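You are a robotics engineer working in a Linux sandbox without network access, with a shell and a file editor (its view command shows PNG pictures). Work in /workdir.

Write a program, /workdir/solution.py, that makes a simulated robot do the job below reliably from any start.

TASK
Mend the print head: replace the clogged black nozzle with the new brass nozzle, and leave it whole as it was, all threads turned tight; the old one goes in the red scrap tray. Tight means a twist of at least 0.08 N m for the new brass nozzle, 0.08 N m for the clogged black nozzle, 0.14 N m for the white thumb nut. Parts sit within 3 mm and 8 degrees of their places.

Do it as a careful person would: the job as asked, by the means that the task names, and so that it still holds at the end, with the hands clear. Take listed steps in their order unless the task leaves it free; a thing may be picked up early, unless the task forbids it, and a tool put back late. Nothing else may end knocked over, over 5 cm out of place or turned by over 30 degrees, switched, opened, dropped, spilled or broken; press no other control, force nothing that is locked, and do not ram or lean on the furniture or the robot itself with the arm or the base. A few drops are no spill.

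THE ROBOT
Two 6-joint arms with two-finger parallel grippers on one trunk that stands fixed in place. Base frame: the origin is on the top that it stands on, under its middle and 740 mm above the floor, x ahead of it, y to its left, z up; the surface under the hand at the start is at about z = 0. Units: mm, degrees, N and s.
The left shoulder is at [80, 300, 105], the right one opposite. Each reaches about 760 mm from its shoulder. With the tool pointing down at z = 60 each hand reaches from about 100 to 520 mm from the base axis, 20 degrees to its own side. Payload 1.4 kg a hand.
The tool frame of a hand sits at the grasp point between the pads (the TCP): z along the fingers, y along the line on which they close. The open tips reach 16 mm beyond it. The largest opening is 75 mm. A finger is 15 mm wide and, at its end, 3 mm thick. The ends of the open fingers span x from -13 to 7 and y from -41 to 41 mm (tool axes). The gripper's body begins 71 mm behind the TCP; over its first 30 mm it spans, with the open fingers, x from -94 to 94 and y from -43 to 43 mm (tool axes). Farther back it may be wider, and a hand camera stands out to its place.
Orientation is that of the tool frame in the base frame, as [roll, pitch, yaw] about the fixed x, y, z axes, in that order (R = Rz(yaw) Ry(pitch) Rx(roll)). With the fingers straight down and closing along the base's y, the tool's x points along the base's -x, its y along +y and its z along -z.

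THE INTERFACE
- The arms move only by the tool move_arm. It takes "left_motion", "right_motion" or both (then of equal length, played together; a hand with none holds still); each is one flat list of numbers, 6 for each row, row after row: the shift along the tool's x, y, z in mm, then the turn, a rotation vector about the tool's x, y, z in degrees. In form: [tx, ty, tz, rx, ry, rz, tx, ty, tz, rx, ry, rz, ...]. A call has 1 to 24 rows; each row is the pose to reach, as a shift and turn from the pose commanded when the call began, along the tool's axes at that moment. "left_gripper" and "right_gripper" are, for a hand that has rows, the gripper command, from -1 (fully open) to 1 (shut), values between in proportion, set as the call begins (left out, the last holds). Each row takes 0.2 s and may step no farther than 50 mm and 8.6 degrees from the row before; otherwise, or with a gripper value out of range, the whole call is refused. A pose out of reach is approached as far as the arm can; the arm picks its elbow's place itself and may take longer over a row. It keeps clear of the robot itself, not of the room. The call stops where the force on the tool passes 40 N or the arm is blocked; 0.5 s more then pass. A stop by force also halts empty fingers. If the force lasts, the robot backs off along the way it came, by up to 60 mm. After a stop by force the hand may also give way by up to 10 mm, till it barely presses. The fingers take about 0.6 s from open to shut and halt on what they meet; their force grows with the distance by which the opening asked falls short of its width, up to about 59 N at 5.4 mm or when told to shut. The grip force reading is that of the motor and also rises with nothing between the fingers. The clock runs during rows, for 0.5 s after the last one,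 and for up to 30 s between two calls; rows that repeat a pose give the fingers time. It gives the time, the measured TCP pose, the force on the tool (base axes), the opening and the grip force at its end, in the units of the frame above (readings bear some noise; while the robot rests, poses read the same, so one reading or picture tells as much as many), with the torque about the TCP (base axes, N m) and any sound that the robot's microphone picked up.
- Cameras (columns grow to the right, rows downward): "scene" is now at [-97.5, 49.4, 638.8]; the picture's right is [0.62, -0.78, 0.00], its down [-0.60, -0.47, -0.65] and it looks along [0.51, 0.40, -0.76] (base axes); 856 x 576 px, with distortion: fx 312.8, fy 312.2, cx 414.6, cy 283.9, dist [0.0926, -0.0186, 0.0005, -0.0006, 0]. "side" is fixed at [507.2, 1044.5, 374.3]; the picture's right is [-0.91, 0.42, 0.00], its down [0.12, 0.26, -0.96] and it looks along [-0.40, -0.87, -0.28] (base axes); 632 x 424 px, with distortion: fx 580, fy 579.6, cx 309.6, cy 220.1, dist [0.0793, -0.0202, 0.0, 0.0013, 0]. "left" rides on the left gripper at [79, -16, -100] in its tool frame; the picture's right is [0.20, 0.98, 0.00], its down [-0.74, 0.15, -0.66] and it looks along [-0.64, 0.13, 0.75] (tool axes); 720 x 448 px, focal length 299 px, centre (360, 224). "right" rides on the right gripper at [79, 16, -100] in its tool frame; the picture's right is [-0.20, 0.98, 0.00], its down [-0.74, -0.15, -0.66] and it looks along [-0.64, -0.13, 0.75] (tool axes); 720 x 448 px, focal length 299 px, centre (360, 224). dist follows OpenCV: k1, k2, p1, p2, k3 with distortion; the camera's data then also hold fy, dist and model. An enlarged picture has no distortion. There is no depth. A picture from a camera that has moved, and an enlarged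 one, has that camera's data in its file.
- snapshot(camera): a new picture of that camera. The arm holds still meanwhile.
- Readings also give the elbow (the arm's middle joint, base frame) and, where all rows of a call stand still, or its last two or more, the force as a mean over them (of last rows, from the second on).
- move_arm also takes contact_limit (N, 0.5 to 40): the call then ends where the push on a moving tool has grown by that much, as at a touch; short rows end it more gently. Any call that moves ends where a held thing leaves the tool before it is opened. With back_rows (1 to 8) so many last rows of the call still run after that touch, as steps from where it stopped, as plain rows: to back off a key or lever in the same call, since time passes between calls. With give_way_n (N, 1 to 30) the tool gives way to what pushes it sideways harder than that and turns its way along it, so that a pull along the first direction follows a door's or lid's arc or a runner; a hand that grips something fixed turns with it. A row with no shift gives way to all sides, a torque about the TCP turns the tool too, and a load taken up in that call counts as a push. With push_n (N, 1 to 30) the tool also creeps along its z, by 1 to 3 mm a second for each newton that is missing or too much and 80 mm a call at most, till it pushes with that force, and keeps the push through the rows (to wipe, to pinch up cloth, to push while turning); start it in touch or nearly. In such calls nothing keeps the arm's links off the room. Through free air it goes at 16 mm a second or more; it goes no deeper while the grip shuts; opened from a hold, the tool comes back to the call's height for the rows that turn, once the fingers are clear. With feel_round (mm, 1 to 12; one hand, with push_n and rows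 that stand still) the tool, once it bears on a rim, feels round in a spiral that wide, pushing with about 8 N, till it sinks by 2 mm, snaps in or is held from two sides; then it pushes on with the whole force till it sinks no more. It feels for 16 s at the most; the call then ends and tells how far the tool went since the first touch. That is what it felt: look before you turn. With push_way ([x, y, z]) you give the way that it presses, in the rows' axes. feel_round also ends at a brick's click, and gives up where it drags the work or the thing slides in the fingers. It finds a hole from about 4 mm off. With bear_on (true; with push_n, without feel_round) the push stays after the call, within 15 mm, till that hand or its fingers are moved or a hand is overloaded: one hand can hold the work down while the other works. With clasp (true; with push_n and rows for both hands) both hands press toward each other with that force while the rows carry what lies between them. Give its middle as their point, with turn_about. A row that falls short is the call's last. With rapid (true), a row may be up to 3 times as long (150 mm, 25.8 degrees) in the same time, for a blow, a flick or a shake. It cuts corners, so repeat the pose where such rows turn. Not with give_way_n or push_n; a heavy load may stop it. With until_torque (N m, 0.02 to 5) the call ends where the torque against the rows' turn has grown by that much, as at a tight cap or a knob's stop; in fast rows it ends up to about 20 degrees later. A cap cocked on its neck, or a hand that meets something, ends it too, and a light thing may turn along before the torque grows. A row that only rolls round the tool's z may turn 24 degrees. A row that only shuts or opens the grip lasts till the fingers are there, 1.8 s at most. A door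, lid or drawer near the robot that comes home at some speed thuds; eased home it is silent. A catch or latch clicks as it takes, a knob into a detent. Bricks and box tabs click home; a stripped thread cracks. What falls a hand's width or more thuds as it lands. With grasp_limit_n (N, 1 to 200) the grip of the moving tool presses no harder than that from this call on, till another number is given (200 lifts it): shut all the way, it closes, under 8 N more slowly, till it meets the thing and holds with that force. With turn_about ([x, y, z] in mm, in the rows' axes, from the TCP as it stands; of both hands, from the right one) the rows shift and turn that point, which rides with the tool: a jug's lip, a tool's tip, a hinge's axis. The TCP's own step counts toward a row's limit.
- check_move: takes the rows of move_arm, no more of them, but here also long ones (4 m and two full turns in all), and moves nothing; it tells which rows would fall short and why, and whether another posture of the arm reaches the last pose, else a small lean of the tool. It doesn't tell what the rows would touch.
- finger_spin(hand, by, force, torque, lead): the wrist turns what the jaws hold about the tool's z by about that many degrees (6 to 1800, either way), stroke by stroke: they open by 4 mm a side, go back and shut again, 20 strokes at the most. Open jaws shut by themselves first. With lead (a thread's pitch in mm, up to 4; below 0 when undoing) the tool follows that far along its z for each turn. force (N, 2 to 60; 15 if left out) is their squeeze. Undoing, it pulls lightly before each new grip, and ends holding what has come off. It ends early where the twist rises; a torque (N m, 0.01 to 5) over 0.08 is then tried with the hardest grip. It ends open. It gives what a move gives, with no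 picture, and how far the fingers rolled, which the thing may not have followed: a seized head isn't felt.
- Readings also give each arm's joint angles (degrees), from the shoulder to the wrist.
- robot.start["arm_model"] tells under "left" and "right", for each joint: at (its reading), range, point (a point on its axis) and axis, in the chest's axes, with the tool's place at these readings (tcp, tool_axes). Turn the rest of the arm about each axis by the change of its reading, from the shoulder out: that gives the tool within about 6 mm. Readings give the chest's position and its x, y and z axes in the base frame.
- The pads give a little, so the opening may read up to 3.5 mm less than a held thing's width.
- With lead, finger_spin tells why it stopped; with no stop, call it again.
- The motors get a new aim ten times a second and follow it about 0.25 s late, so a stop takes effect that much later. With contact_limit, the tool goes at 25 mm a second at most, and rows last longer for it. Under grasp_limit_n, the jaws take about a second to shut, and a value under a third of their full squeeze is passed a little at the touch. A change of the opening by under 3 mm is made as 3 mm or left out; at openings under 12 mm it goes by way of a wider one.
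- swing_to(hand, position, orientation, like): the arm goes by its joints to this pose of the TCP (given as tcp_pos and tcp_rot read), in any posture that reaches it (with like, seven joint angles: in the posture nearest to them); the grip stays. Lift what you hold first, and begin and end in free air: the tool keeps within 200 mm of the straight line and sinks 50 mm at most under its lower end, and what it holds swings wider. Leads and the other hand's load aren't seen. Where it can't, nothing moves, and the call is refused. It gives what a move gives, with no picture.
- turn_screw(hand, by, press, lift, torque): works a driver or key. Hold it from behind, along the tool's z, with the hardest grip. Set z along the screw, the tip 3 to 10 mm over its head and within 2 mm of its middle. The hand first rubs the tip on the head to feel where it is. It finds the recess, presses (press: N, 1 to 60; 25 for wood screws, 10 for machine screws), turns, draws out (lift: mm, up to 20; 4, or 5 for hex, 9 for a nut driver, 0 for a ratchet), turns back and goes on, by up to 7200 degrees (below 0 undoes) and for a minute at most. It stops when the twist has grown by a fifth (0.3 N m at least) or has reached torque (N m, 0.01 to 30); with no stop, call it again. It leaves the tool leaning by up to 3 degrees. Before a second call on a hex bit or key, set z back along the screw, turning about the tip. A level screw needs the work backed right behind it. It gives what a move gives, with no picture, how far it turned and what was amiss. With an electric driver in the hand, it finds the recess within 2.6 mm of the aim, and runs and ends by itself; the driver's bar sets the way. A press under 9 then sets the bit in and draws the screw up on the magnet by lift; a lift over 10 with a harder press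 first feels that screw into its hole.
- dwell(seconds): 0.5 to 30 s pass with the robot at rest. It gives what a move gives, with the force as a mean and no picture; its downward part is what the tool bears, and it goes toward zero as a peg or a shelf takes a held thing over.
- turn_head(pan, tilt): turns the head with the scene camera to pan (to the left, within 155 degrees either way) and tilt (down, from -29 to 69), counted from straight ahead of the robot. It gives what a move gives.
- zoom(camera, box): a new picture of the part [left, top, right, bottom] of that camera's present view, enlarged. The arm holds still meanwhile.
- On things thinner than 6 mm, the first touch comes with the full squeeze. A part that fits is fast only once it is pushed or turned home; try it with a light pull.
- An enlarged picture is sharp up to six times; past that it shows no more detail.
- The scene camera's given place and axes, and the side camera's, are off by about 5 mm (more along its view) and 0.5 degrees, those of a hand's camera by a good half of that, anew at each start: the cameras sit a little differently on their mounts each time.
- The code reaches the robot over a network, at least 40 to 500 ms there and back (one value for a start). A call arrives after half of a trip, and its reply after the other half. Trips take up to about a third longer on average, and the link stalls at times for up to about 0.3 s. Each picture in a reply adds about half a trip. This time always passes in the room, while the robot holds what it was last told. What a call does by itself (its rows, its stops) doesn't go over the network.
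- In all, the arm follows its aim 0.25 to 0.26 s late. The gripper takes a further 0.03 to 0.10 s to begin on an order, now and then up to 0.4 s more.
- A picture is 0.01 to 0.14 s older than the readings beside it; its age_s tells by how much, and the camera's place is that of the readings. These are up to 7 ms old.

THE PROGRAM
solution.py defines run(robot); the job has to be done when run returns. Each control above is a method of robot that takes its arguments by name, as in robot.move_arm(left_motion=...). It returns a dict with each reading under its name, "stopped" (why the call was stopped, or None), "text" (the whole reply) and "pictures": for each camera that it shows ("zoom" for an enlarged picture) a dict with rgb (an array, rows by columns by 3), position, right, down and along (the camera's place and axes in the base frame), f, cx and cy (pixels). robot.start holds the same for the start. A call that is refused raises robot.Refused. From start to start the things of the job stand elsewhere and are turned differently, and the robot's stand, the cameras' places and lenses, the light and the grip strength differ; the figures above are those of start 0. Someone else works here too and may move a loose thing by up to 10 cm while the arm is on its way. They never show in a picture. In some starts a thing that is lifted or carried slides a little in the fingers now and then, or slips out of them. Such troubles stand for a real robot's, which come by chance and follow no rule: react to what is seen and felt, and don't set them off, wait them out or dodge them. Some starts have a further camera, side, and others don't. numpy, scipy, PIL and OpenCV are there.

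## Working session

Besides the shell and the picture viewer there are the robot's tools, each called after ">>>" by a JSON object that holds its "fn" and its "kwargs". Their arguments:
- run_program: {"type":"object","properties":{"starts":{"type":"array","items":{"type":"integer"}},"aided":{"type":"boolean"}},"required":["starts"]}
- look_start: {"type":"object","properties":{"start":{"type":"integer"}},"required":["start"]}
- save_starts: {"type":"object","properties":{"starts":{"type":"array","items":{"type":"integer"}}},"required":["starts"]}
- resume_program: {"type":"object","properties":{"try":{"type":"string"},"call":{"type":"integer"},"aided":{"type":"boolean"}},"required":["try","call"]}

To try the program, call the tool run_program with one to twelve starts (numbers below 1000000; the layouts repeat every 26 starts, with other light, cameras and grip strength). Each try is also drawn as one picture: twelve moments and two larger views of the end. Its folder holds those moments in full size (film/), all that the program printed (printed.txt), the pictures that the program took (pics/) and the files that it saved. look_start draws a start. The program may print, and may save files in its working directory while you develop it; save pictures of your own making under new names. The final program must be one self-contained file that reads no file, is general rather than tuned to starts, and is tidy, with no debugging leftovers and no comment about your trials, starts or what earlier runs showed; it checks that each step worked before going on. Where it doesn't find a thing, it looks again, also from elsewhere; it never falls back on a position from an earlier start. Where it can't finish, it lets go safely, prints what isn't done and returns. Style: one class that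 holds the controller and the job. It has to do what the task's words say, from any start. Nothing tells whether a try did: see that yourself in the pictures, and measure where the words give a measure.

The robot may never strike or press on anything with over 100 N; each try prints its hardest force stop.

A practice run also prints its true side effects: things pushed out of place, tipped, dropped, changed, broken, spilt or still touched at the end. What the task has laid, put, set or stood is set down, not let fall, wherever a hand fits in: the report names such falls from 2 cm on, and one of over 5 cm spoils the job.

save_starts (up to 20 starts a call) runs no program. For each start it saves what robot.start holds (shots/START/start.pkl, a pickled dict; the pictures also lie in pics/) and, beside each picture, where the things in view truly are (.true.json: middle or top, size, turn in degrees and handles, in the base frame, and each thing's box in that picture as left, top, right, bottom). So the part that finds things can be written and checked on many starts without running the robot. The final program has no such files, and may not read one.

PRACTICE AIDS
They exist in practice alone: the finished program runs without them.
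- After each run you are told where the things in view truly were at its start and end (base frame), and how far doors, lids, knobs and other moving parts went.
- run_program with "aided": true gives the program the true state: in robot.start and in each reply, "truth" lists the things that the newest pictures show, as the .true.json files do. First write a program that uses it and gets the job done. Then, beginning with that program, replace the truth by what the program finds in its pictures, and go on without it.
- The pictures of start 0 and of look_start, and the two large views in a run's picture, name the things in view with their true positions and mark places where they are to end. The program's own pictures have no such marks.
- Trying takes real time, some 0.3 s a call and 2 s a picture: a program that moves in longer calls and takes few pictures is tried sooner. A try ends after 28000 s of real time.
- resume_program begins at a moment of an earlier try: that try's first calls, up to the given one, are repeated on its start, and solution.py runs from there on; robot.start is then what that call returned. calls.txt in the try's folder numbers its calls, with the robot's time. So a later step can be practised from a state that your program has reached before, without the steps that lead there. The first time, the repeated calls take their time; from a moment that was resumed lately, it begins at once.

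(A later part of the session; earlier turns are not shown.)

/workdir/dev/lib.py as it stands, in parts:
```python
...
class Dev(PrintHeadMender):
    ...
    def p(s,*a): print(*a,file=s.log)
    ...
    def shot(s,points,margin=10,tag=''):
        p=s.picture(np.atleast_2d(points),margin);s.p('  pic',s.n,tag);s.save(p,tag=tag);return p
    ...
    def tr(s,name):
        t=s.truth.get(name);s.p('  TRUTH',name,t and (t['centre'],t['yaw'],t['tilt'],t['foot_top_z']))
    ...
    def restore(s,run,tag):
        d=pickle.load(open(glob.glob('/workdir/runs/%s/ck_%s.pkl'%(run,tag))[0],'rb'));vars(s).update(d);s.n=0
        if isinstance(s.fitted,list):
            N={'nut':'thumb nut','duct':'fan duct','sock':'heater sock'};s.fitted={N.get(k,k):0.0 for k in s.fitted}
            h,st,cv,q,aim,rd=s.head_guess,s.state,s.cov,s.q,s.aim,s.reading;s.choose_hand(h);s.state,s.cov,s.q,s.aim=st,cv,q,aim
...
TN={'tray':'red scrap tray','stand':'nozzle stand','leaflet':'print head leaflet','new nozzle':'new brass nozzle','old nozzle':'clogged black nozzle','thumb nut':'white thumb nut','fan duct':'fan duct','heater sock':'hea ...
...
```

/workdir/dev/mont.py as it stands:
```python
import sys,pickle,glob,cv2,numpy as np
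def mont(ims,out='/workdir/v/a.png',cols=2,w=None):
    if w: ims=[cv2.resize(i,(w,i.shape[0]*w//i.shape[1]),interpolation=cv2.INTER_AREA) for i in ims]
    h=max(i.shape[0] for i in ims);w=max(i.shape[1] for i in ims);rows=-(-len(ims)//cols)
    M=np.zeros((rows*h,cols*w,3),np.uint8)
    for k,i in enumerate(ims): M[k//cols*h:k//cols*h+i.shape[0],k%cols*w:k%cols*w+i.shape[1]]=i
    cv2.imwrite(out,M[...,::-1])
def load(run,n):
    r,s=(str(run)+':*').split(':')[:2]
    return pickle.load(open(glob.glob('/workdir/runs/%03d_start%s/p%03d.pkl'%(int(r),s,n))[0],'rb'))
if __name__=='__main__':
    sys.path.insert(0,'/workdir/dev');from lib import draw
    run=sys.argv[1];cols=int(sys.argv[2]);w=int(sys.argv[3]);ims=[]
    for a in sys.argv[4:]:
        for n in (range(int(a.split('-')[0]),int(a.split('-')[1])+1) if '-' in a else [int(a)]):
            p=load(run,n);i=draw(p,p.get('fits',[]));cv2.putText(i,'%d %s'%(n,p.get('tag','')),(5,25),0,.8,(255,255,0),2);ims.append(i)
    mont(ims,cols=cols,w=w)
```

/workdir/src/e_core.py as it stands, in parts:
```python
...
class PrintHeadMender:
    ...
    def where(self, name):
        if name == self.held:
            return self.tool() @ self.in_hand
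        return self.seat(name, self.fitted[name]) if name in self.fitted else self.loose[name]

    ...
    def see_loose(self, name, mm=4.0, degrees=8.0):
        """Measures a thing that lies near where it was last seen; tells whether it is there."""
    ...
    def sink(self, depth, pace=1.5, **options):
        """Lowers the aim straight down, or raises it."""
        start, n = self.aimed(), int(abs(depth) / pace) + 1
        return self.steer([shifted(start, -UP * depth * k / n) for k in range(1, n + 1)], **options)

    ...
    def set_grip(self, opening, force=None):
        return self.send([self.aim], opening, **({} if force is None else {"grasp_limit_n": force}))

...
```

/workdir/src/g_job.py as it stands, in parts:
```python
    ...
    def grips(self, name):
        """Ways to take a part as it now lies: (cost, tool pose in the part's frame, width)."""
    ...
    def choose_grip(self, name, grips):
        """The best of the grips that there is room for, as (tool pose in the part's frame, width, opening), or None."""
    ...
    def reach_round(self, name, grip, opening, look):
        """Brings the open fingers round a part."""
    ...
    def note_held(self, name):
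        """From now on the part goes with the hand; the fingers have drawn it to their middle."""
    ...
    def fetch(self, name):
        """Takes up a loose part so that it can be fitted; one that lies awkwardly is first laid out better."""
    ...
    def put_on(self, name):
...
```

```bash
cd /workdir; sed -n '104,170p' /tmp/log | grep -v see_head | cut -c1-170; echo ....;  sed -n '171,289p' /tmp/log | grep 'see_fitted\|2r \|see_held\|>> set' | cut -c1-130
```

```text
#79 157s/172 1r {'grasp_limit_n': 45, 'gripper': 1.0} -> p [41.5 0.5 121.1] z [-0.3 0.1] j6 -107 F [4.3 0.5 0.4] Tz 0.01 w 20.9 42.3
#80 162s/177 18r {'rapid': True} -> p [43.6 1.5 121 ] z [-0.1 0.4] j6 101 F [1.7 1.8 3 ] Tz -0.09 w 20.9 42.5
#81 163s/179 2r -> p [43.4 1.3 121.5] z [0.4 0.1] j6 104 F [-5 -0.9 -8.3] Tz 0.0 w 20.9 42.1
#82 164s/181 1r -> p [43.3 1.2 121.1] z [0.2 0.2] j6 104 F [3.8 1.3 3 ] Tz -0.05 w 20.9 41.6
>> stroke thumb nut -1.83 1.83 45.0
#83 166s/182 1r {'gripper': 0.07} -> p [43.2 1.5 121.1] z [0.2 0.2] j6 104 F [-0.2 0.6 -0.2] Tz 0.01 w 34.9 0.0
#84 169s/184 14r {'rapid': True} -> p [40.8 -1.7 120.1] z [-0.3 -0.2] j6 -104 F [2.5 -2.2 1.7] Tz 0.01 w 34.9 0.0
 pic 29 see_fitted score 0.73 n 1231 at [42 0 112]
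#86 172s/186 1r -> p [42 1 120.3] z [0 0.1] j6 -107 F [0.5 1.4 -1.9] Tz -0.01 w 34.9 0.1
#87 173s/187 1r {'grasp_limit_n': 45, 'gripper': 1.0} -> p [42.1 0.8 121 ] z [0.1 0 ] j6 -107 F [-5 0.9 0.2] Tz -0.01 w 20.7 43.4
#88 177s/193 18r {'rapid': True} -> p [43.3 0.8 121.4] z [-0.2 0.1] j6 102 F [2.7 1.7 3.1] Tz -0.03 w 20.7 43.2
#89 179s/194 2r -> p [42.8 0.4 123.8] z [0.2 0 ] j6 104 F [-0.2 0.1 -2.7] Tz -0.08 w 20.7 43.2
#90 180s/196 4r -> p [42.9 0.6 132.1] z [0.1 0 ] j6 104 F [-3.5 0.3 -3.5] Tz -0.04 w 20.7 42.5
 pic 30 see_held score 0.56 n 960 moved [0.1 0.1 -0.5 2.5 -0.4 0 ] rel [1.4 -0.5 16.4 2.5 -0.6]
>> park
CHECKPOINT park_91 call 91
>> set_down
#92 187s/204 21r -> p [83.5 99.1 33.7] z [-2.7 0.1] j6 46 F [-0.8 0.4 1.7] Tz 0.02 w 20.7 43.0
#93 190s/207 14r {'contact_limit': 6} -> p [82.7 98.9 18.5] z [-2.6 0.2] j6 45 F [-4.1 1.7 -0.5] Tz 0.07 w 20.7 43.6 stopped in row 14 (left hand): the force on the tool 
#94 193s/209 1r {'gripper': 0.13} -> p [83.2 99.1 18.7] z [-2.7 0.2] j6 45 F [0.7 0.4 -0.2] Tz -0.02 w 32.7 0.0
#95 195s/210 7r -> p [82.7 100.5 41.4] z [-2.9 0.5] j6 45 F [0.9 -0.4 -3 ] Tz 0.03 w 32.7 0.0
 pic 31 see_loose score 0.68 n 1277 surprise [0 0.1 1.2 -0.1 0.2 0 ]
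>> take_off fan duct
CHECKPOINT take_off_96 call 96
#97 197s/212 1r {'gripper': -0.28} -> p [82.4 100.4 42.2] z [-2.8 0.2] j6 45 F [-4.4 0.9 -2.4] Tz -0.01 w 47.7 0.1
#98 201s/215 13r -> p [40.4 1.1 126.2] z [-0.6 0.2] j6 39 F [-0.6 -0.2 2.1] Tz -0.06 w 47.7 0.1
#100 204s/217 7r -> p [44 -2.1 124.3] z [0.6 -0.5] j6 40 F [1.5 1.5 2.7] Tz -0.06 w 47.7 0.0
#102 208s/219 7r -> p [41.6 0.1 123.5] z [-0.1 0 ] j6 40 F [3.5 1.7 2.4] Tz -0.02 w 47.7 0.0
#104 211s/222 10r {'contact_limit': 12} -> p [41.8 0.3 99.5] z [-0.1 0.1] j6 40 F [0.4 -0.4 2.5] Tz -0.01 w 47.7 0.1
#106 214s/225 1r {'grasp_limit_n': 30, 'gripper': 1.0} -> p [42 0.6 99 ] z [0 0.1] j6 40 F [-4 0.1 0.3] Tz 0.01 w 33.7 27.1
#107 218s/230 14r -> p [39.8 2.3 130.6] z [-0.3 0.3] j6 40 F [0.3 0.1 -4 ] Tz 0.02 w 33.7 27.9
 pic 36 see_held score 0.56 n 894 moved [-0.7 0.1 -0.5 -0.2 0.7 0.3] rel [-2.4 1.6 31.4 0.1 0.9]
>> park
CHECKPOINT park_108 call 108
>> set_down
#109 224s/239 19r -> p [-52.1 -97.7 34.1] z [3.7 13.4] j6 70 F [-0.6 -1.3 1.8] Tz -0.04 w 33.7 27.2
#110 228s/242 13r {'contact_limit': 6} -> p [-52.4 -96.9 20.8] z [3.6 13.4] j6 70 F [-3.3 -3.1 0.4] Tz -0.02 w 33.7 27.0 stopped in row 12 (left hand): the force on the t
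#111 229s/244 1r {'gripper': -0.22} -> p [-52.3 -97.1 20.9] z [3.6 13.4] j6 70 F [0.1 0 0.2] Tz 0.02 w 45.6 0.0
#112 232s/245 7r -> p [-54.5 -97.4 43.4] z [3.1 13.4] j6 70 F [0.1 -0.8 -3.6] Tz -0.04 w 45.6 0.1
 pic 37 see_loose score 0.68 n 974 surprise [0.2 0.4 0.6 0.1 1.1 0.6]
>> take_off heater sock
CHECKPOINT take_off_113 call 113
#114 234s/247 1r {'gripper': -0.12} -> p [-53.5 -97.4 43.9] z [3.4 13.6] j6 70 F [-0.3 0.2 -3.5] Tz -0.03 w 41.7 0.1
#115 240s/251 24r -> p [-3.2 0.6 119.8] z [-0.4 0.5] j6 1 F [-4.2 0.4 -0.4] Tz 0.03 w 41.7 0.0
#117 244s/253 7r -> p [1.8 -1.7 117.9] z [0.5 -0.4] j6 0 F [3.1 1.5 2.5] Tz -0.01 w 41.7 0.0
#119 247s/255 7r -> p [-0.7 0 118.6] z [0.1 -0.2] j6 0 F [-0.6 0.7 2.8] Tz -0.04 w 41.7 0.0
#121 251s/258 11r {'contact_limit': 12} -> p [0.3 -0.1 93.2] z [0.2 -0.2] j6 0 F [-0.4 0.9 2.3] Tz -0.03 w 41.7 0.1
#123 253s/260 1r {'grasp_limit_n': 35, 'gripper': 1.0} -> p [-0.2 -0.1 92.3] z [0.1 0 ] j6 0 F [0 0.4 0.1] Tz -0.04 w 27.3 32.7
#124 258s/265 18r -> p [-2 1.3 134.5] z [-0.3 0.3] j6 0 F [-0.3 0.2 -2.5] Tz -0.01 w 27.3 32.7 heard: pop
 pic 42 see_held score 0.68 n 949 moved [-0.6 0.5 -1.2 0.4 0.9 0 ] rel [-2.5 2 41.3 0.7 1.2]
>> park
CHECKPOINT park_125 call 125
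>> set_down
#126 263s/274 15r -> p [141.7 58.4 44.4] z [1.2 -0.1] j6 44 F [0.6 1.2 1.3] Tz -0.03 w 27.3 32.4
#127 267s/279 14r {'contact_limit': 6} -> p [142.2 58.9 27 ] z [1.1 -0.1] j6 44 F [-4.6 3.1 2 ] Tz -0.03 w 27.3 32.5 stopped in row 14 (left hand): the force on the tool 
#128 269s/281 1r {'gripper': -0.05} -> p [141.9 58.7 27.2] z [1.1 -0.1] j6 44 F [0.9 -0.8 0.8] Tz 0.0 w 39.3 0.0
#129 271s/283 7r -> p [140.6 60.1 49.9] z [1.3 0.3] j6 44 F [-0.5 -0.5 -3.6] Tz -0.03 w 39.3 0.0
 pic 43 see_loose score 0.76 n 993 surprise [-0.9 -0.4 -0.7 0.6 0.6 0 ]
....
 pic 45 see_fitted score 0.68 n 960 at [0 -0.1 85 ]
 pic 47 see_fitted score 0.67 n 966 at [0 0 85.1]
 pic 49 see_fitted score 0.67 n 972 at [0 0 85.1]
 pic 51 see_fitted score 0.68 n 980 at [0 0 85.3]
 pic 53 see_fitted score 0.70 n 928 at [0 0 84.8]
 pic 55 see_fitted score 0.68 n 926 at [0 0 84.7]
 pic 57 see_fitted score 0.66 n 928 at [-0.1 0 84.7]
 pic 59 see_fitted score 0.63 n 925 at [0.1 0.1 85.6]
 pic 61 see_fitted score 0.61 n 925 at [0 0.1 86.3]
 pic 63 see_fitted score 0.61 n 926 at [0.1 0.1 86.9]
#173 362s/355 2r -> p [1.4 0.5 101.3] z [0.5 0.1] j6 104 F [-0.5 1.1 -3.8] Tz -0.01 w 16.6 39.7
 pic 65 see_fitted score 0.64 n 926 at [0.2 -0.1 87.2]
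#181 377s/367 2r -> p [1.1 0.7 101.5] z [0.3 0 ] j6 104 F [-0.3 0.1 -0.2] Tz 0.0 w 16.7 38.3
 pic 67 see_fitted score 0.59 n 926 at [0.2 -0.1 87.4]
#189 393s/379 2r -> p [1.3 0.5 101.2] z [0.2 -0.2] j6 104 F [-0.4 0.2 0.1] Tz -0.06 w 16.7 38.9
 pic 69 see_fitted score 0.62 n 927 at [-0.1 0.2 87.6]
#197 408s/391 2r -> p [0.8 0.7 101.8] z [0.6 -0.1] j6 104 F [-0.4 0 0.4] Tz 0.0 w 16.7 39.9
 pic 71 see_fitted score 0.59 n 925 at [0.2 0 88 ]
#205 424s/402 2r -> p [0.6 0.6 102.4] z [0.4 -0.1] j6 104 F [-0.8 -0.8 1 ] Tz -0.03 w 16.5 40.7
 pic 73 see_fitted score 0.64 n 927 at [0.2 -0.1 88.2]
#213 439s/414 2r -> p [0.7 1.3 102.9] z [0.2 0.1] j6 104 F [-3.5 -1.2 -4.4] Tz -0.07 w 16.7 39.7
 pic 74 see_held score 0.64 n 726 moved [0 -0.5 -1.5 1.1 0.2 0 ] rel [1.1 -1.2 16.8 1 -0.2]
>> set_down
```

```bash
cd /workdir; sed -n '284,324p' /tmp/log | cut -c1-190; sed -n '325,384p' /tmp/log | grep 'see_fitted\|18r' | cut -c1-150;  sed -n '385,404p' /tmp/log | cut -c1-190
```

```text
>> set_down
#216 448s/422 24r -> p [-120.7 14.7 119.2] z [-7.1 7.9] j6 -3 F [-4.5 -2.3 -2.8] Tz 0.03 w 16.7 39.5
#217 453s/426 18r -> p [-225.1 15 50.8] z [-0.1 1.1] j6 -94 F [-8 -3.2 -1.5] Tz 0.07 w 16.7 39.4
#218 457s/429 15r {'contact_limit': 6} -> p [-225.1 14 34.1] z [0 0.6] j6 -94 F [-6.6 -2.5 -1.6] Tz 0.05 w 16.7 39.4 stopped in row 15 (left hand): the force on the tool changed by as much a
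#219 458s/429 1r {'gripper': 0.23} -> p [-225 14.3 34 ] z [0 0.6] j6 -94 F [-3 -1.1 0.2] Tz 0.02 w 28.7 0.0
#220 460s/431 7r -> p [-226.5 14.9 55.4] z [0 0.6] j6 -94 F [0.9 0.3 -3.2] Tz 0.04 w 28.7 0.0
>> fetch new nozzle
CHECKPOINT fetch_220 call 220
>> pick_up new nozzle 18.0 32.0
#221 462s/432 1r {'gripper': 0.15} -> p [-226.3 14.7 56.3] z [0.1 0.5] j6 -94 F [-2.5 -1 -3 ] Tz 0.05 w 31.7 0.0
#222 468s/435 23r -> p [-109.3 -56.5 40.6] z [-20.4 30 ] j6 -39 F [4.1 2.9 0.2] Tz -0.03 w 31.7 0.0
 pic 75 see_loose score 0.59 n 1064 surprise [-0.9 -0.3 -2.6 0 -0.4 -0.1]
#224 471s/438 7r -> p [-110.2 -54.3 43.3] z [-21.2 30.6] j6 -38 F [-1.5 0.2 3.5] Tz -0.01 w 31.7 0.1
 pic 76 see_loose score 0.57 n 1052 surprise [0.6 1.4 -0.5 0.6 -0.7 0.1]
#226 475s/441 7r -> p [-108 -52.1 41.5] z [-20.5 30.6] j6 -38 F [-1.2 0.4 3.4] Tz 0.0 w 31.7 0.0
 pic 77 see_loose score 0.56 n 1089 surprise [0.2 -0.1 0 -0.6 -0.5 0 ]
#228 478s/444 7r -> p [-108.8 -52.5 42.5] z [-20.8 30.5] j6 -38 F [0.3 -0.4 3.4] Tz -0.09 w 31.7 0.1
 pic 78 see_loose score 0.57 n 1086 surprise [0.2 0.2 0 0.2 -0.5 0 ]
#230 482s/447 11r {'contact_limit': 12} -> p [-108.9 -51.8 16.6] z [-20.7 30.4] j6 -38 F [-0.7 1.3 2 ] Tz -0.07 w 31.7 0.0
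 pic 79 see_loose score 0.58 n 1067 surprise [0.4 0.3 -1.4 1.9 0.5 0 ]
#232 485s/450 1r {'grasp_limit_n': 30, 'gripper': 1.0} -> p [-110.1 -51.6 16.6] z [-21.2 30.4] j6 -38 F [-1.7 -0.3 0.3] Tz -0.07 w 16.8 26.1
#233 487s/451 6r -> p [-111.4 -51.5 39.9] z [-21.6 30.4] j6 -38 F [-0.2 -0.7 -4.6] Tz -0.08 w 16.8 26.4
>> put_on new nozzle
CHECKPOINT put_on_233 call 233
#234 493s/458 24r -> p [-42.1 -32.8 114.6] z [-12.1 37.1] j6 62 F [0.4 -2.2 -3 ] Tz -0.02 w 16.8 26.3
#235 496s/460 9r -> p [-1.6 -7.8 113.9] z [0.1 43.5] j6 85 F [-0.7 0.3 1.2] Tz -0.05 w 16.8 26.5
 pic 80 see_head score 0.69 n 480 surprise [3.3 0.3 -0.6 -0.3 -0.3 -0.1]
 pic 81 see_held score 0.60 n 927 moved [0.1 -0.3 1 0 1.7 0 ] rel [-3.6 0.3 23.9 -0.8 1.3]
#237 499s/465 7r -> p [2 -9.2 105.5] z [0.5 44.6] j6 85 F [-0.5 -0.5 2 ] Tz -0.03 w 16.8 26.3
 pic 82 see_head score 0.69 n 467 surprise [0 -0.8 -0.1 -0.2 0.1 0 ]
 pic 83 see_held score 0.60 n 930 moved [0.1 -0.3 1.1 -0.1 1.8 0 ] rel [2.8 0 15.2 -1.1 -1.1]
#239 503s/469 7r -> p [-0.5 -8.4 104.1] z [0.2 44.8] j6 83 F [-0.8 0.2 1 ] Tz -0.03 w 16.8 26.4
 pic 84 see_head score 0.71 n 498 surprise [0.8 0.5 0.1 0 -0.1 -0.1]
 pic 85 see_held score 0.62 n 927 moved [0.1 -0.3 0.9 -0.1 1.8 0 ] rel [-0.4 0.2 13.5 0.3 0.4]
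#241 508s/474 12r {'contact_limit': 8} -> p [-0.3 -8.1 94.3] z [0.1 45.7] j6 83 F [-3.8 0.2 -0.3] Tz 0.02 w 16.8 26.6 stopped in row 12 (left hand): the force on the tool changed by as much 
 pic 86 see_head score 0.69 n 511 surprise [0.6 -0.3 -0.2 -0.2 0 -0.1]
 pic 87 see_held score 0.63 n 928 moved [0.1 -0.2 0.9 0.1 2.3 0 ] rel [0 1 4.2 0.8 -0.5]
#243 510s/477 1r {'gripper': 0.29} -> p [-1.1 -7.5 94.4] z [-0.2 45.5] j6 83 F [1.4 5.8 -1.2] Tz -0.04 w 26.8 0.0
#244 512s/479 7r -> p [-2.4 -6.8 118.2] z [-0.4 45.5] j6 84 F [-1.3 0.8 -4.3] Tz -0.05 w 26.8 0.0
 pic 88 see_head score 0.64 n 476 surprise [0.7 -0.1 -0.1 -0.1 -0.1 0 ]
 pic 89 see_fitted score 0.59 n 1046 at [0.1 0.1 88.9]
#247 519s/484 18r -> p [-1.1 1.7 124.7] z [-0.5 -0.6] j6 105 F [-5 0.2 -3.6] Tz -0.08 w 30.8 0.1
 pic 91 see_fitted score 0.58 n 997 at [-0.1 0 87.3]
 pic 93 see_fitted score 0.58 n 1000 at [-0.1 -0.1 87.2]
 pic 95 see_fitted score 0.57 n 1005 at [-0.1 -0.1 87.1]
 pic 97 see_fitted score 0.55 n 964 at [-0.1 -0.1 86.9]
 pic 99 see_fitted score 0.57 n 993 at [-0.1 -0.2 86.9]
 pic 101 see_fitted score 0.57 n 964 at [-0.1 -0.2 87 ]
#262 544s/509 18r {'rapid': True} -> p [-0.1 0.1 98.2] z [-0.3 0.6] j6 -103 F [4.9 -1.3 0 ] Tz 0.07 w 16.8 27.5
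 pic 103 see_fitted score 0.57 n 961 at [0 -0.1 86.5]
#268 558s/521 18r {'rapid': True} -> p [-0.6 0.1 98.1] z [-0.2 0.7] j6 -102 F [3.8 -1.2 1.1] Tz 0.1 w 16.7 26.9
 pic 105 see_fitted score 0.54 n 961 at [0.1 0 86 ]
#274 571s/533 18r {'rapid': True} -> p [-0.9 -0.1 97.8] z [-0.4 0.1] j6 -103 F [3.6 -1.7 1.4] Tz 0.04 w 16.8 27.3
 pic 107 see_fitted score 0.59 n 962 at [0 0 85.3]
#280 584s/545 18r {'rapid': True} -> p [-1.1 0 96.4] z [-0.4 0.3] j6 -102 F [3.3 -1.3 3.5] Tz 0.08 w 16.8 27.6
 pic 109 see_fitted score 0.66 n 993 at [-0.1 0.1 84.6]
#286 598s/556 18r {'rapid': True} -> p [-0.5 0.2 95.6] z [-0.1 0.7] j6 -101 F [4.3 -1.7 3.5] Tz 0.21 w 16.9 29.1
>> fetch heater sock
CHECKPOINT fetch_288 call 288
>> pick_up heater sock 28.0 42.0
#289 603s/560 1r {'gripper': -0.12} -> p [0.1 0 119.6] z [0.3 0.2] j6 -104 F [1.3 -1.8 -1 ] Tz 0.01 w 41.8 0.2
#290 608s/562 19r -> p [139 61.7 51.8] z [0.2 0.2] j6 -22 F [0.7 1 1.6] Tz -0.1 w 41.8 0.0
 pic 110 see_loose score 0.77 n 990 surprise [1.1 2.1 -0.9 1.2 -0.8 0 ]
#292 611s/565 7r -> p [144 59.3 50.8] z [0.3 0.2] j6 -21 F [-0.5 0.8 2.3] Tz -0.01 w 41.8 0.0
 pic 111 see_loose score 0.76 n 1242 surprise [-0.1 0.2 0 1.1 -0.6 0 ]
#294 614s/567 7r -> p [142.2 58.8 52.1] z [0.3 0 ] j6 -22 F [0 0.3 2.9] Tz 0.0 w 41.8 0.0
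 pic 112 see_loose score 0.77 n 1007 surprise [0.3 0.4 -0.5 1 -0.6 0 ]
#296 618s/570 11r {'contact_limit': 12} -> p [141.9 59.9 27 ] z [0.3 0.1] j6 -22 F [0.1 0.9 3 ] Tz 0.03 w 41.8 0.0
 pic 113 see_loose score 0.76 n 1106 surprise [-0.3 0.8 -0.2 1.1 -0.7 0 ]
#298 622s/574 1r {'grasp_limit_n': 35, 'gripper': 1.0} -> p [142.8 59.2 26.9] z [0.3 -0.1] j6 -22 F [4.5 -1.9 2.2] Tz 0.01 w 17.9 28.6
Traceback (most recent call last):
 File "solution.py", line 9, in run
 s.calibrate();s.mend()
 ~~~~~~^^
 File "ALL", line 1093, in mend
 self.fetch(name)
 ~~~~~~~~~~^^^^^^
```

```bash
cd /workdir; sed -n '171,283p' /tmp/log | grep '18r\|grasp_limit\|2r ' | cut -c1-150 | head -30; python3 dev/mont.py 23:14 3 430 51 57 63 73 79 87 109 113 30
```

```text
#147 303s/307 1r {'grasp_limit_n': 45, 'gripper': 1.0} -> p [-0.6 0.2 96.3] z [-0.1 0.1] j6 -105 F [-5 1.3 -0.7] Tz -0.13 w 16.7 42.3
#148 308s/311 18r {'rapid': True} -> p [1.3 0.9 97 ] z [0.2 0.4] j6 102 F [3.7 1.3 0.7] Tz -0.06 w 16.7 42.0
#153 317s/317 1r {'grasp_limit_n': 45, 'gripper': 1.0} -> p [-0.3 0.3 97.3] z [-0.1 0 ] j6 -105 F [-3.4 0.6 0.4] Tz 0.01 w 16.5 40.3
#154 321s/322 18r {'rapid': True} -> p [1.3 0.5 97.8] z [-0.1 0.3] j6 102 F [2.7 0.4 3.2] Tz -0.04 w 16.5 40.3
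#159 330s/328 1r {'grasp_limit_n': 45, 'gripper': 1.0} -> p [-0.4 0.3 97.9] z [0 -0.1] j6 -106 F [5.2 -0.2 0.8] Tz -0.02 w 16.7 39.7
#160 335s/332 18r {'rapid': True} -> p [1.6 1.1 98.5] z [0 0.2] j6 102 F [2.6 1.9 0.5] Tz -0.04 w 16.7 40.0
#165 344s/338 1r {'grasp_limit_n': 45, 'gripper': 1.0} -> p [-0.2 0.2 98.4] z [-0.2 0.2] j6 -106 F [5.7 -0.1 0.4] Tz 0.05 w 16.7 39.0
#166 348s/342 18r {'rapid': True} -> p [1.6 1.3 98.7] z [0 0] j6 102 F [3 1.3 1.8] Tz -0.03 w 16.7 39.4
#171 356s/349 1r {'grasp_limit_n': 45, 'gripper': 1.0} -> p [-0.8 -0.3 99 ] z [-0.1 -0.1] j6 -106 F [2.3 -1.7 0.8] Tz -0.02 w 16.6 39.7
#172 361s/354 18r {'rapid': True} -> p [1 0.6 99.4] z [0.2 0.2] j6 102 F [3.8 1.6 1.4] Tz -0.05 w 16.6 40.0
#173 362s/355 2r -> p [1.4 0.5 101.3] z [0.5 0.1] j6 104 F [-0.5 1.1 -3.8] Tz -0.01 w 16.6 39.7
#179 372s/362 1r {'grasp_limit_n': 45, 'gripper': 1.0} -> p [0 0.2 99.6] z [0 -0.1] j6 -106 F [-3.7 0.6 0.4] Tz -0.01 w 16.7 39.4
#180 376s/366 18r {'rapid': True} -> p [1 0.9 99.6] z [0 0.2] j6 102 F [3.3 0.6 2.8] Tz -0.01 w 16.7 39.1
#181 377s/367 2r -> p [1.1 0.7 101.5] z [0.3 0 ] j6 104 F [-0.3 0.1 -0.2] Tz 0.0 w 16.7 38.3
#187 387s/373 1r {'grasp_limit_n': 45, 'gripper': 1.0} -> p [-0.3 0.2 99.2] z [0.1 0 ] j6 -106 F [-3.9 -0.3 0 ] Tz 0.02 w 16.7 39.1
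#188 392s/378 18r {'rapid': True} -> p [1 0.4 99.2] z [0.1 -0.1] j6 101 F [3.9 1.8 1.4] Tz -0.07 w 16.7 38.6
#189 393s/379 2r -> p [1.3 0.5 101.2] z [0.2 -0.2] j6 104 F [-0.4 0.2 0.1] Tz -0.06 w 16.7 38.9
#195 403s/386 1r {'grasp_limit_n': 45, 'gripper': 1.0} -> p [-0.1 0.3 99.8] z [0 -0.3] j6 -106 F [0.8 0.4 0.2] Tz 0.0 w 16.7 39.4
#196 407s/390 18r {'rapid': True} -> p [0.8 0.6 100 ] z [0.2 0 ] j6 101 F [2.2 1.2 1.6] Tz -0.02 w 16.7 39.4
#197 408s/391 2r -> p [0.8 0.7 101.8] z [0.6 -0.1] j6 104 F [-0.4 0 0.4] Tz 0.0 w 16.7 39.9
#203 418s/397 1r {'grasp_limit_n': 45, 'gripper': 1.0} -> p [-0.2 0.4 100.8] z [-0.2 0.1] j6 -107 F [1.6 0.1 -1 ] Tz -0.07 w 16.5 40.6
#204 422s/401 18r {'rapid': True} -> p [1.2 1.5 100.4] z [0.1 -0.1] j6 102 F [3.7 0.9 1.8] Tz -0.03 w 16.5 40.7
#205 424s/402 2r -> p [0.6 0.6 102.4] z [0.4 -0.1] j6 104 F [-0.8 -0.8 1 ] Tz -0.03 w 16.5 40.7
#211 434s/409 1r {'grasp_limit_n': 45, 'gripper': 1.0} -> p [0.2 0.6 99.9] z [0 -0.1] j6 -106 F [-1.8 0.5 -0.4] Tz -0.05 w 16.7 39.9
#212 438s/413 18r {'rapid': True} -> p [1.8 1 100.7] z [0 0.2] j6 102 F [3.5 1.6 1.8] Tz -0.03 w 16.7 39.6
#213 439s/414 2r -> p [0.7 1.3 102.9] z [0.2 0.1] j6 104 F [-3.5 -1.2 -4.4] Tz -0.07 w 16.7 39.7
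```

View /workdir/v/a.png

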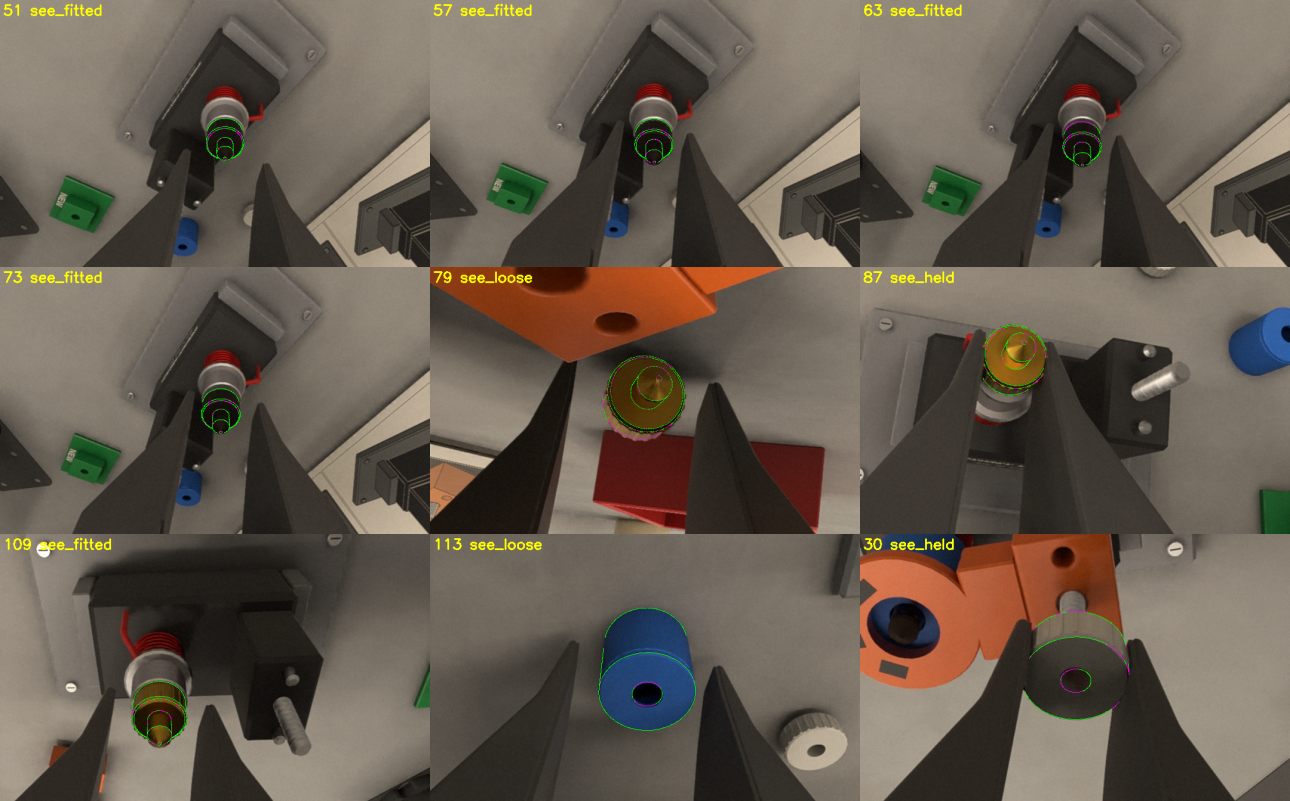

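```bash
cd /workdir; cat > solution.py <<'E'
import sys;sys.path.insert(0,'/workdir/dev')
from lib import *
import traceback
def run(robot):
    s=Dev(robot);s.restore('023_start14','fetch_288')
    try:
        n='heater sock';g,w,o=s.choose_grip(n,s.grips(n));s.reach_round(n,g,o,lambda:s.see_loose(n))
        for F in (20,10,3,6):
            s.set_grip(38);s.set_grip(0,F);s.set_grip(0,F);s.shot(s.where(n)[:3,3],30)
        s.touching=True;s.note_held(n);s.sink(-25,5);s.touching=False
        s.put_on(n);s.tr(n)
        for n in ('fan duct','thumb nut'):
            s.fetch(n);s.put_on(n);s.tr(TN[n])
    except Exception: s.p(traceback.format_exc())
E
```

```text
(no output)
```

>>> {"fn": "resume_program", "kwargs": {"try": "023_start14", "call": 288, "aided": true}}

```text
start 14: the program ran to its end; ended at 775 s after 93 calls; force stops 0; side effects: none; picture: runs/024_start14/film.png
truly, at the start (base frame, mm): fan duct middle [287.0, 317.0, 90.0], turned -135.0 degrees; new brass nozzle middle [344.0, 443.0, 9.0], turned 170.0 degrees; heater sock middle [299.0, 329.0, 80.0], turned -135.0 degrees; white thumb nut middle [269.0, 299.0, 105.0], turned -135.0 degrees; clogged black nozzle middle [299.0, 329.0, 86.0], turned -135.0 degrees; red scrap tray inside top [468.0, 479.0, 4.0], turned -165.0 degrees; print head leaflet middle [478.0, 166.0, 133.0], turned -130.0 degrees; brass brush middle [194.0, -363.0, 9.0], turned -123.0 degrees; red scrap tray middle [468.0, 479.0, 14.0], turned -165.0 degrees; nozzle stand middle [150.0, 230.0, 9.0], turned -132.0 degrees
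truly, at the end (base frame, mm):
```

```bash
cd /workdir; dev/lg > /tmp/log; grep -v see_head /tmp/log | sed -n '10,75p' | cut -c1-200;  sed -n '75,$p' /tmp/log | grep 'see_fitted\|18r\|TRUTH\|Mishap' | cut -c1-150
```

```text
#297 620s/456 1r {'grasp_limit_n': 20, 'gripper': 1.0} -> p [143.1 58.8 25.4] z [0.1 0.1] j6 -22 F [1.7 -0.6 0.1] Tz -0.02 w 22.4 11.0
#298 621s/457 1r {'grasp_limit_n': 20, 'gripper': 1.0} -> p [143.1 58.9 25.3] z [0.2 0.2] j6 -22 F [3.9 -3.1 -0.5] Tz 0.01 w 20.2 15.7
 pic 3 
#300 623s/460 1r {'gripper': -0.01} -> p [142.8 58.8 25.1] z [0.2 0.2] j6 -22 F [-0.2 0.6 -0.8] Tz -0.01 w 38.0 0.0
#301 626s/462 1r {'grasp_limit_n': 10, 'gripper': 1.0} -> p [142.9 58.7 25.1] z [0.3 0.1] j6 -22 F [-0.2 0.5 1.8] Tz 0.0 w 22.3 10.3
#302 627s/463 1r {'grasp_limit_n': 10, 'gripper': 1.0} -> p [142.9 58.7 25.1] z [0.3 0.1] j6 -22 F [0.7 -0.4 -0.6] Tz -0.01 w 22.3 10.3
 pic 4 
#304 628s/465 1r {'gripper': -0.01} -> p [142.9 58.8 25.1] z [0.3 0.2] j6 -22 F [0.2 -0.1 1.3] Tz 0.0 w 38.2 0.1
#305 630s/466 1r {'grasp_limit_n': 3, 'gripper': 1.0} -> p [142.8 58.7 25.1] z [0.3 0.1] j6 -22 F [0.6 0.9 0.2] Tz 0.01 w 25.7 3.0
#306 632s/467 1r {'grasp_limit_n': 3, 'gripper': 1.0} -> p [142.8 58.7 25.1] z [0.3 0.1] j6 -22 F [-0.2 -1.2 -0.1] Tz 0.02 w 25.7 2.4
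 pic 5 
#308 633s/469 1r {'gripper': -0.01} -> p [143 58.9 25 ] z [0.3 0.1] j6 -22 F [-4 3.5 -1.2] Tz -0.01 w 37.7 0.1
#309 635s/470 1r {'grasp_limit_n': 6, 'gripper': 1.0} -> p [142.9 58.8 25.2] z [0.3 0.1] j6 -22 F [0.8 -0.2 0.7] Tz 0.0 w 22.9 8.3
#310 636s/471 1r {'grasp_limit_n': 6, 'gripper': 1.0} -> p [142.9 58.8 25.2] z [0.3 0.1] j6 -22 F [0.4 0.1 -0.1] Tz 0.0 w 22.8 7.6
 pic 6 
#312 639s/474 6r -> p [143.2 61.4 48.2] z [0.2 0.6] j6 -22 F [-0.8 0.8 -3.3] Tz -0.03 w 22.8 7.5
>> put_on heater sock
CHECKPOINT put_on_312 call 312
#313 645s/480 22r -> p [0.1 -1.1 138.9] z [0 0.2] j6 35 F [0.6 -1.1 1.1] Tz -0.01 w 22.8 8.0
 pic 8 see_held score 0.38 n 743 moved [1.2 1.7 -1.6 -1.5 1.3 0 ] rel [-1.4 -0.2 45.3 -2.3 -1.1]
#315 648s/484 7r -> p [5.5 0.9 132.5] z [-0.8 0.4] j6 36 F [3.7 1.3 2.3] Tz -0.07 w 22.8 7.7
 pic 10 see_held score 0.40 n 748 moved [1.2 1.5 -2 2.1 -1.7 0 ] rel [3.3 0.4 39.2 4.3 1.4]
#317 652s/488 7r -> p [0.1 -1.7 132.5] z [2.2 -0.8] j6 35 F [1.3 -0.7 2 ] Tz 0.04 w 22.8 7.9
 pic 12 see_held score 0.41 n 743 moved [1.3 1.5 -1.9 1.1 -0.1 0 ] rel [-1.1 -1.2 39 -1.8 0.7]
#319 655s/491 7r -> p [0.9 -0.2 131.6] z [1.5 0.3] j6 34 F [4.7 1.4 2.3] Tz 0.0 w 22.8 7.4
 pic 14 see_held score 0.40 n 742 moved [1.2 1.3 -1.6 0.6 0.3 0 ] rel [-0.7 -0.4 38.6 -1.2 -0.1]
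#321 659s/495 7r -> p [2.8 -0.9 131.9] z [0.4 0.7] j6 34 F [4.6 0.8 2.2] Tz 0.02 w 22.8 7.6
 pic 16 see_held score 0.42 n 736 moved [1.6 1.8 -2.3 0.9 -0.6 0 ] rel [0.9 -0.2 38.1 1.3 -0.4]
#323 662s/499 7r -> p [2 0.5 134.6] z [1.2 0.2] j6 34 F [0.4 0.2 1.4] Tz -0.04 w 22.8 7.8
 pic 18 see_held score 0.36 n 745 moved [1 1.1 -1.2 0.2 0.6 0 ] rel [0.9 0.9 41.7 -1.4 -0.4]
#325 665s/502 7r -> p [1.8 0.3 130.1] z [0.3 0.5] j6 34 F [5.7 1.8 2.8] Tz -0.04 w 22.8 7.6
 pic 20 see_held score 0.42 n 738 moved [1.3 1.5 -1.9 1.2 -0.1 0 ] rel [0.2 0.6 37 0.9 0.5]
#327 670s/508 24r {'contact_limit': 8} -> p [2.4 -0.2 113.9] z [0.4 0.6] j6 34 F [-5.5 -1.5 -3.2] Tz 0.02 w 27.4 8.6 stopped in row 15 (left hand): the force on the tool changed by as much as was aske
 pic 22 see_held score 0.69 n 899 moved [0.7 1.6 -1.7 2.2 -1.4 0 ] rel [1.2 -0.4 21 2.9 0.6]
#329 674s/512 7r -> p [-0.6 2.1 132.8] z [-0.4 1.1] j6 35 F [-3.5 -0.6 -2.5] Tz 0.05 w 27.4 8.1
#330 676s/515 7r -> p [3.4 -2.2 134.1] z [3 -0.9] j6 34 F [1.7 1.1 1.9] Tz 0.01 w 27.4 8.3
 pic 24 see_held score 0.63 n 967 moved [0.7 1.5 -1.4 1.8 -1.3 0 ] rel [1.9 -3.1 41.3 -1 0.4]
#332 680s/519 7r -> p [-0.1 -0.2 132 ] z [2.3 -0.4] j6 34 F [0.6 1.1 2.5] Tz -0.02 w 27.4 8.5
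 pic 26 see_held score 0.64 n 972 moved [0.6 1.2 -1.1 1.4 -1.2 0 ] rel [-0.8 -1 39.4 -0.4 -0.2]
#334 683s/523 7r -> p [1.3 0.5 130.5] z [2 -0.3] j6 34 F [5.3 1.7 2.8] Tz -0.04 w 27.4 8.1
 pic 28 see_held score 0.68 n 896 moved [0.6 1.5 -1.4 1.6 -1.2 0 ] rel [0.1 0 37.7 -0.1 0 ]
#336 686s/526 7r -> p [1.5 0.7 132.1] z [2 -0.2] j6 34 F [3.1 0.9 1.3] Tz -0.01 w 27.4 8.5
 pic 30 see_held score 0.68 n 899 moved [0.6 1.4 -1.3 1.7 -1 0 ] rel [0.6 0.4 39.6 0 0.2]
#338 690s/530 7r -> p [1.2 0.6 131.4] z [2 -0.2] j6 34 F [2.4 1.5 1.1] Tz -0.05 w 27.4 8.5
 pic 32 see_held score 0.68 n 898 moved [0.6 1.5 -1.4 1.6 -1 0 ] rel [0.3 -0.2 38.5 -0.1 0.1]
#340 695s/536 24r {'contact_limit': 8} -> p [1.4 0.2 113.4] z [2 -0.3] j6 34 F [-5.2 0.2 -2.8] Tz 0.03 w 27.5 9.1 stopped in row 16 (left hand): the force on the tool changed by as much as was asked; 
 pic 34 see_held score 0.71 n 904 moved [0.8 1.7 -1.7 2.9 -1.8 0 ] rel [-0.3 0 20.4 1.6 1 ]
#342 698s/540 7r -> p [-1.3 1 132.4] z [1.6 0 ] j6 34 F [-2.1 -0.7 -3.8] Tz -0.01 w 27.5 9.1
#343 700s/542 7r -> p [3.3 -0.4 135.3] z [3.8 -0.2] j6 34 F [1.7 0.4 1.9] Tz 0.02 w 27.5 8.8
 pic 36 see_held score 0.68 n 927 moved [0.5 0.9 -0.7 3.8 -2.2 0 ] rel [2.7 -0.9 43.3 0.7 0.7]
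#345 704s/546 7r -> p [0.6 0.7 131.2] z [4.3 -0.1] j6 33 F [1.1 1.4 1.7] Tz -0.01 w 27.5 8.6
 pic 38 see_held score 0.67 n 957 moved [0.7 1.4 -1.3 2.5 -1.6 0 ] rel [-0.6 0.3 38.3 -1.2 -0.8]
#347 707s/550 7r -> p [1 0.3 130.4] z [3.6 0.2] j6 33 F [5.2 1.3 1.6] Tz -0.01 w 27.5 8.7
 pic 40 see_held score 0.65 n 947 moved [0.7 1.5 -1.4 2.7 -1.6 0 ] rel [0.1 0.2 37.7 -0.2 -0.6]
#349 711s/553 7r -> p [2.3 0.9 131.9] z [3.4 0.1] j6 33 F [5.4 2.7 2.8] Tz -0.07 w 27.5 8.9
 pic 42 see_held score 0.65 n 951 moved [0.6 1.2 -1.1 2.5 -1.7 0 ] rel [2 0.8 39.5 -0.2 -0.7]
#351 714s/557 7r -> p [0.1 0.8 131.8] z [3 -0.3] j6 34 F [2.9 1.6 1.8] Tz -0.03 w 27.5 8.6
 pic 44 see_held score 0.65 n 962 moved [0.6 1.3 -1.2 2.5 -1.4 0 ] rel [-0.5 0.4 39.4 -0.1 0.2]
#353 717s/561 7r -> p [0.7 -0.2 130.9] z [3.1 -0.3] j6 34 F [5.7 0.3 2.5] Tz -0.02 w 27.5 9.2
 pic 46 see_held score 0.67 n 942 moved [0.6 1.4 -1.2 2.9 -1.6 0 ] rel [0 -0.5 38.2 0.2 0.5]
#355 722s/567 24r {'contact_limit': 8} -> p [0.4 0.6 112.3] z [2.7 0 ] j6 34 F [-5.3 -1.4 -2.3] Tz 0.0 w 27.6 9.4 stopped in row 16 (left hand): the force on the tool changed by as much as was asked; 
 pic 48 see_held score 0.70 n 912 moved [0.8 1.8 -1.6 3.7 -2.5 0 ] rel [-1.6 0.3 19.9 2.2 0.6]
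#357 726s/571 8r -> p [-1 1.3 133.1] z [2.6 0.1] j6 34 F [-1.1 0.6 -2.6] Tz 0.02 w 27.6 9.3
#358 728s/573 7r -> p [2.1 -1.5 134.2] z [4.6 -1 ] j6 34 F [1.7 0.4 1.5] Tz 0.01 w 27.6 9.3
 pic 50 see_held score 0.68 n 932 moved [0.7 1.4 -1.1 2.8 -2.5 0 ] rel [0.9 -2.4 41.7 -0.9 -0.1]
#360 732s/577 7r -> p [0.4 0.6 131.2] z [3.9 -0.8] j6 34 F [4.7 1.9 2.2] Tz -0.03 w 27.6 9.7
 pic 58 see_fitted score 0.70 n 892 at [-0.4 0 85.1]
 TRUTH heater sock ([299.0, 329.0, 81.0], -16.0, 0, [67.0, 94.0])
#381 775s/615 18r -> p [-20.3 -33.4 125.2] z [0.1 9.8] j6 56 F [0.4 0.7 0.3] Tz -0.01 w 0.0 42.2 stopped in row 7 (left hand): the held thing left the
 raise Mishap(f"the {self.held} slipped out of the fingers")
lib.Mishap: the fan duct slipped out of the fingers
```

```bash
cd /workdir; grep -v see_head /tmp/log | sed -n '76,120p' | cut -c1-260; python3 dev/mont.py 24:14 3 430 3 5 6 8 22 24 54 56 58
```

```text
 pic 52 see_held score 0.69 n 926 moved [0.7 1.5 -1.3 3.3 -2.1 0 ] rel [-0.2 0.2 38.5 -0.2 0.7]
#362 739s/584 24r {'contact_limit': 8} -> p [1.1 0.9 97.3] z [4 -0.7] j6 34 F [0.2 0.3 3.4] Tz 0.0 w 27.7 4.6
#363 740s/585 5r {'contact_limit': 8} -> p [1.8 0.5 90.7] z [4 -0.7] j6 34 F [0.3 0.2 3.5] Tz 0.0 w 27.8 5.4
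 pic 54 see_held score 0.68 n 890 moved [1.3 2.6 3 5.9 -3.9 0 ] rel [-0.8 0 2.4 3.3 2.1]
#365 744s/590 9r {'contact_limit': 30} -> p [1.7 0.1 83 ] z [4.1 -0.7] j6 34 F [0.7 1 7.5] Tz 0.01 w 27.7 4.9
 pic 56 see_held score 0.72 n 654 moved [1.6 3.6 6.5 4.1 -3 0 ] rel [-1.3 -0.2 -1.9 0.9 0.6]
#367 748s/594 1r {'gripper': -0.01} -> p [2.5 0.4 83.5] z [4.2 -0.6] j6 34 F [-0.2 -0.2 -0.8] Tz 0.02 w 37.7 0.0
#368 750s/595 7r -> p [-0.5 2.3 103.6] z [3.8 -0.3] j6 34 F [-0.1 -0.1 -2.5] Tz 0.05 w 37.7 0.0
 pic 58 see_fitted score 0.70 n 892 at [-0.4 0 85.1]
 TRUTH heater sock ([299.0, 329.0, 81.0], -16.0, 0, [67.0, 94.0])
>> fetch fan duct
CHECKPOINT fetch_369 call 369
>> pick_up fan duct 34.0 48.0
#370 752s/597 1r {'gripper': -0.28} -> p [-0.4 2.8 103.9] z [3.8 -0.2] j6 34 F [1.9 0.6 -0.2] Tz 0.02 w 47.7 0.1
#371 756s/599 16r -> p [-52.6 -97.2 44.7] z [3.3 12.9] j6 71 F [3.1 3.2 0 ] Tz -0.1 w 47.7 0.1
 pic 59 see_loose score 0.70 n 974 surprise [-1.4 2.3 1 0 1.1 0.2]
#373 760s/602 7r -> p [-55.2 -97 47 ] z [3.5 13 ] j6 71 F [-0.5 -0.2 2.8] Tz -0.07 w 47.7 0.0
 pic 60 see_loose score 0.69 n 934 surprise [0.9 0.1 -0.2 -0.1 0.9 -0.1]
#375 763s/605 7r -> p [-54.4 -95.9 43.3] z [3.4 12.9] j6 71 F [-0.7 0.6 3.1] Tz -0.01 w 47.7 0.2
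 pic 61 see_loose score 0.70 n 933 surprise [0.4 0.1 -0.1 -0.1 0.9 -0.1]
#377 767s/607 10r {'contact_limit': 12} -> p [-54.7 -95.9 19.2] z [3.4 13 ] j6 71 F [-1.4 1 3.1] Tz -0.01 w 47.7 0.0
 pic 62 see_loose score 0.64 n 930 surprise [-0.4 -0.2 -0.2 -0.1 0.9 0 ]
#379 769s/610 1r {'grasp_limit_n': 30, 'gripper': 1.0} -> p [-54.8 -95.7 19.2] z [3.4 13.1] j6 71 F [-3.4 -3.5 2.7] Tz 0.02 w 33.7 27.5
#380 771s/612 6r -> p [-55.7 -95.7 41 ] z [3.2 13.1] j6 71 F [0.8 0.4 -3.8] Tz 0.02 w 33.8 0.4
>> put_on fan duct
CHECKPOINT put_on_380 call 380
#381 775s/615 18r -> p [-20.3 -33.4 125.2] z [0.1 9.8] j6 56 F [0.4 0.7 0.3] Tz -0.01 w 0.0 42.2 stopped in row 7 (left hand): the held thing left the tool; the commanded pose is now the measured one
Traceback (most recent call last):
 File "solution.py", line 13, in run
 s.fetch(n);s.put_on(n);s.tr(TN[n])
 ~~~~~~~~^^^
 File "/workdir/dev/lib.py", line 76, in g
 return f(s,*a,**k)
 File "ALL", line 1063, in put_on
 self.go(over(part.clear + 12))
 ~~~~~~~^^^^^^^^^^^^^^^^^^^^^^^
 File "ALL", line 744, in go
 if not self.follow(path):
 ~~~~~~~~~~~^^^^^^
 File "ALL", line 729, in follow
 done = self.send(aims, **options)
 File "ALL", line 718, in send
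 raise Mishap(f"the {self.held} slipped out of the fingers")
lib.Mishap: the fan duct slipped out of the fingers
```

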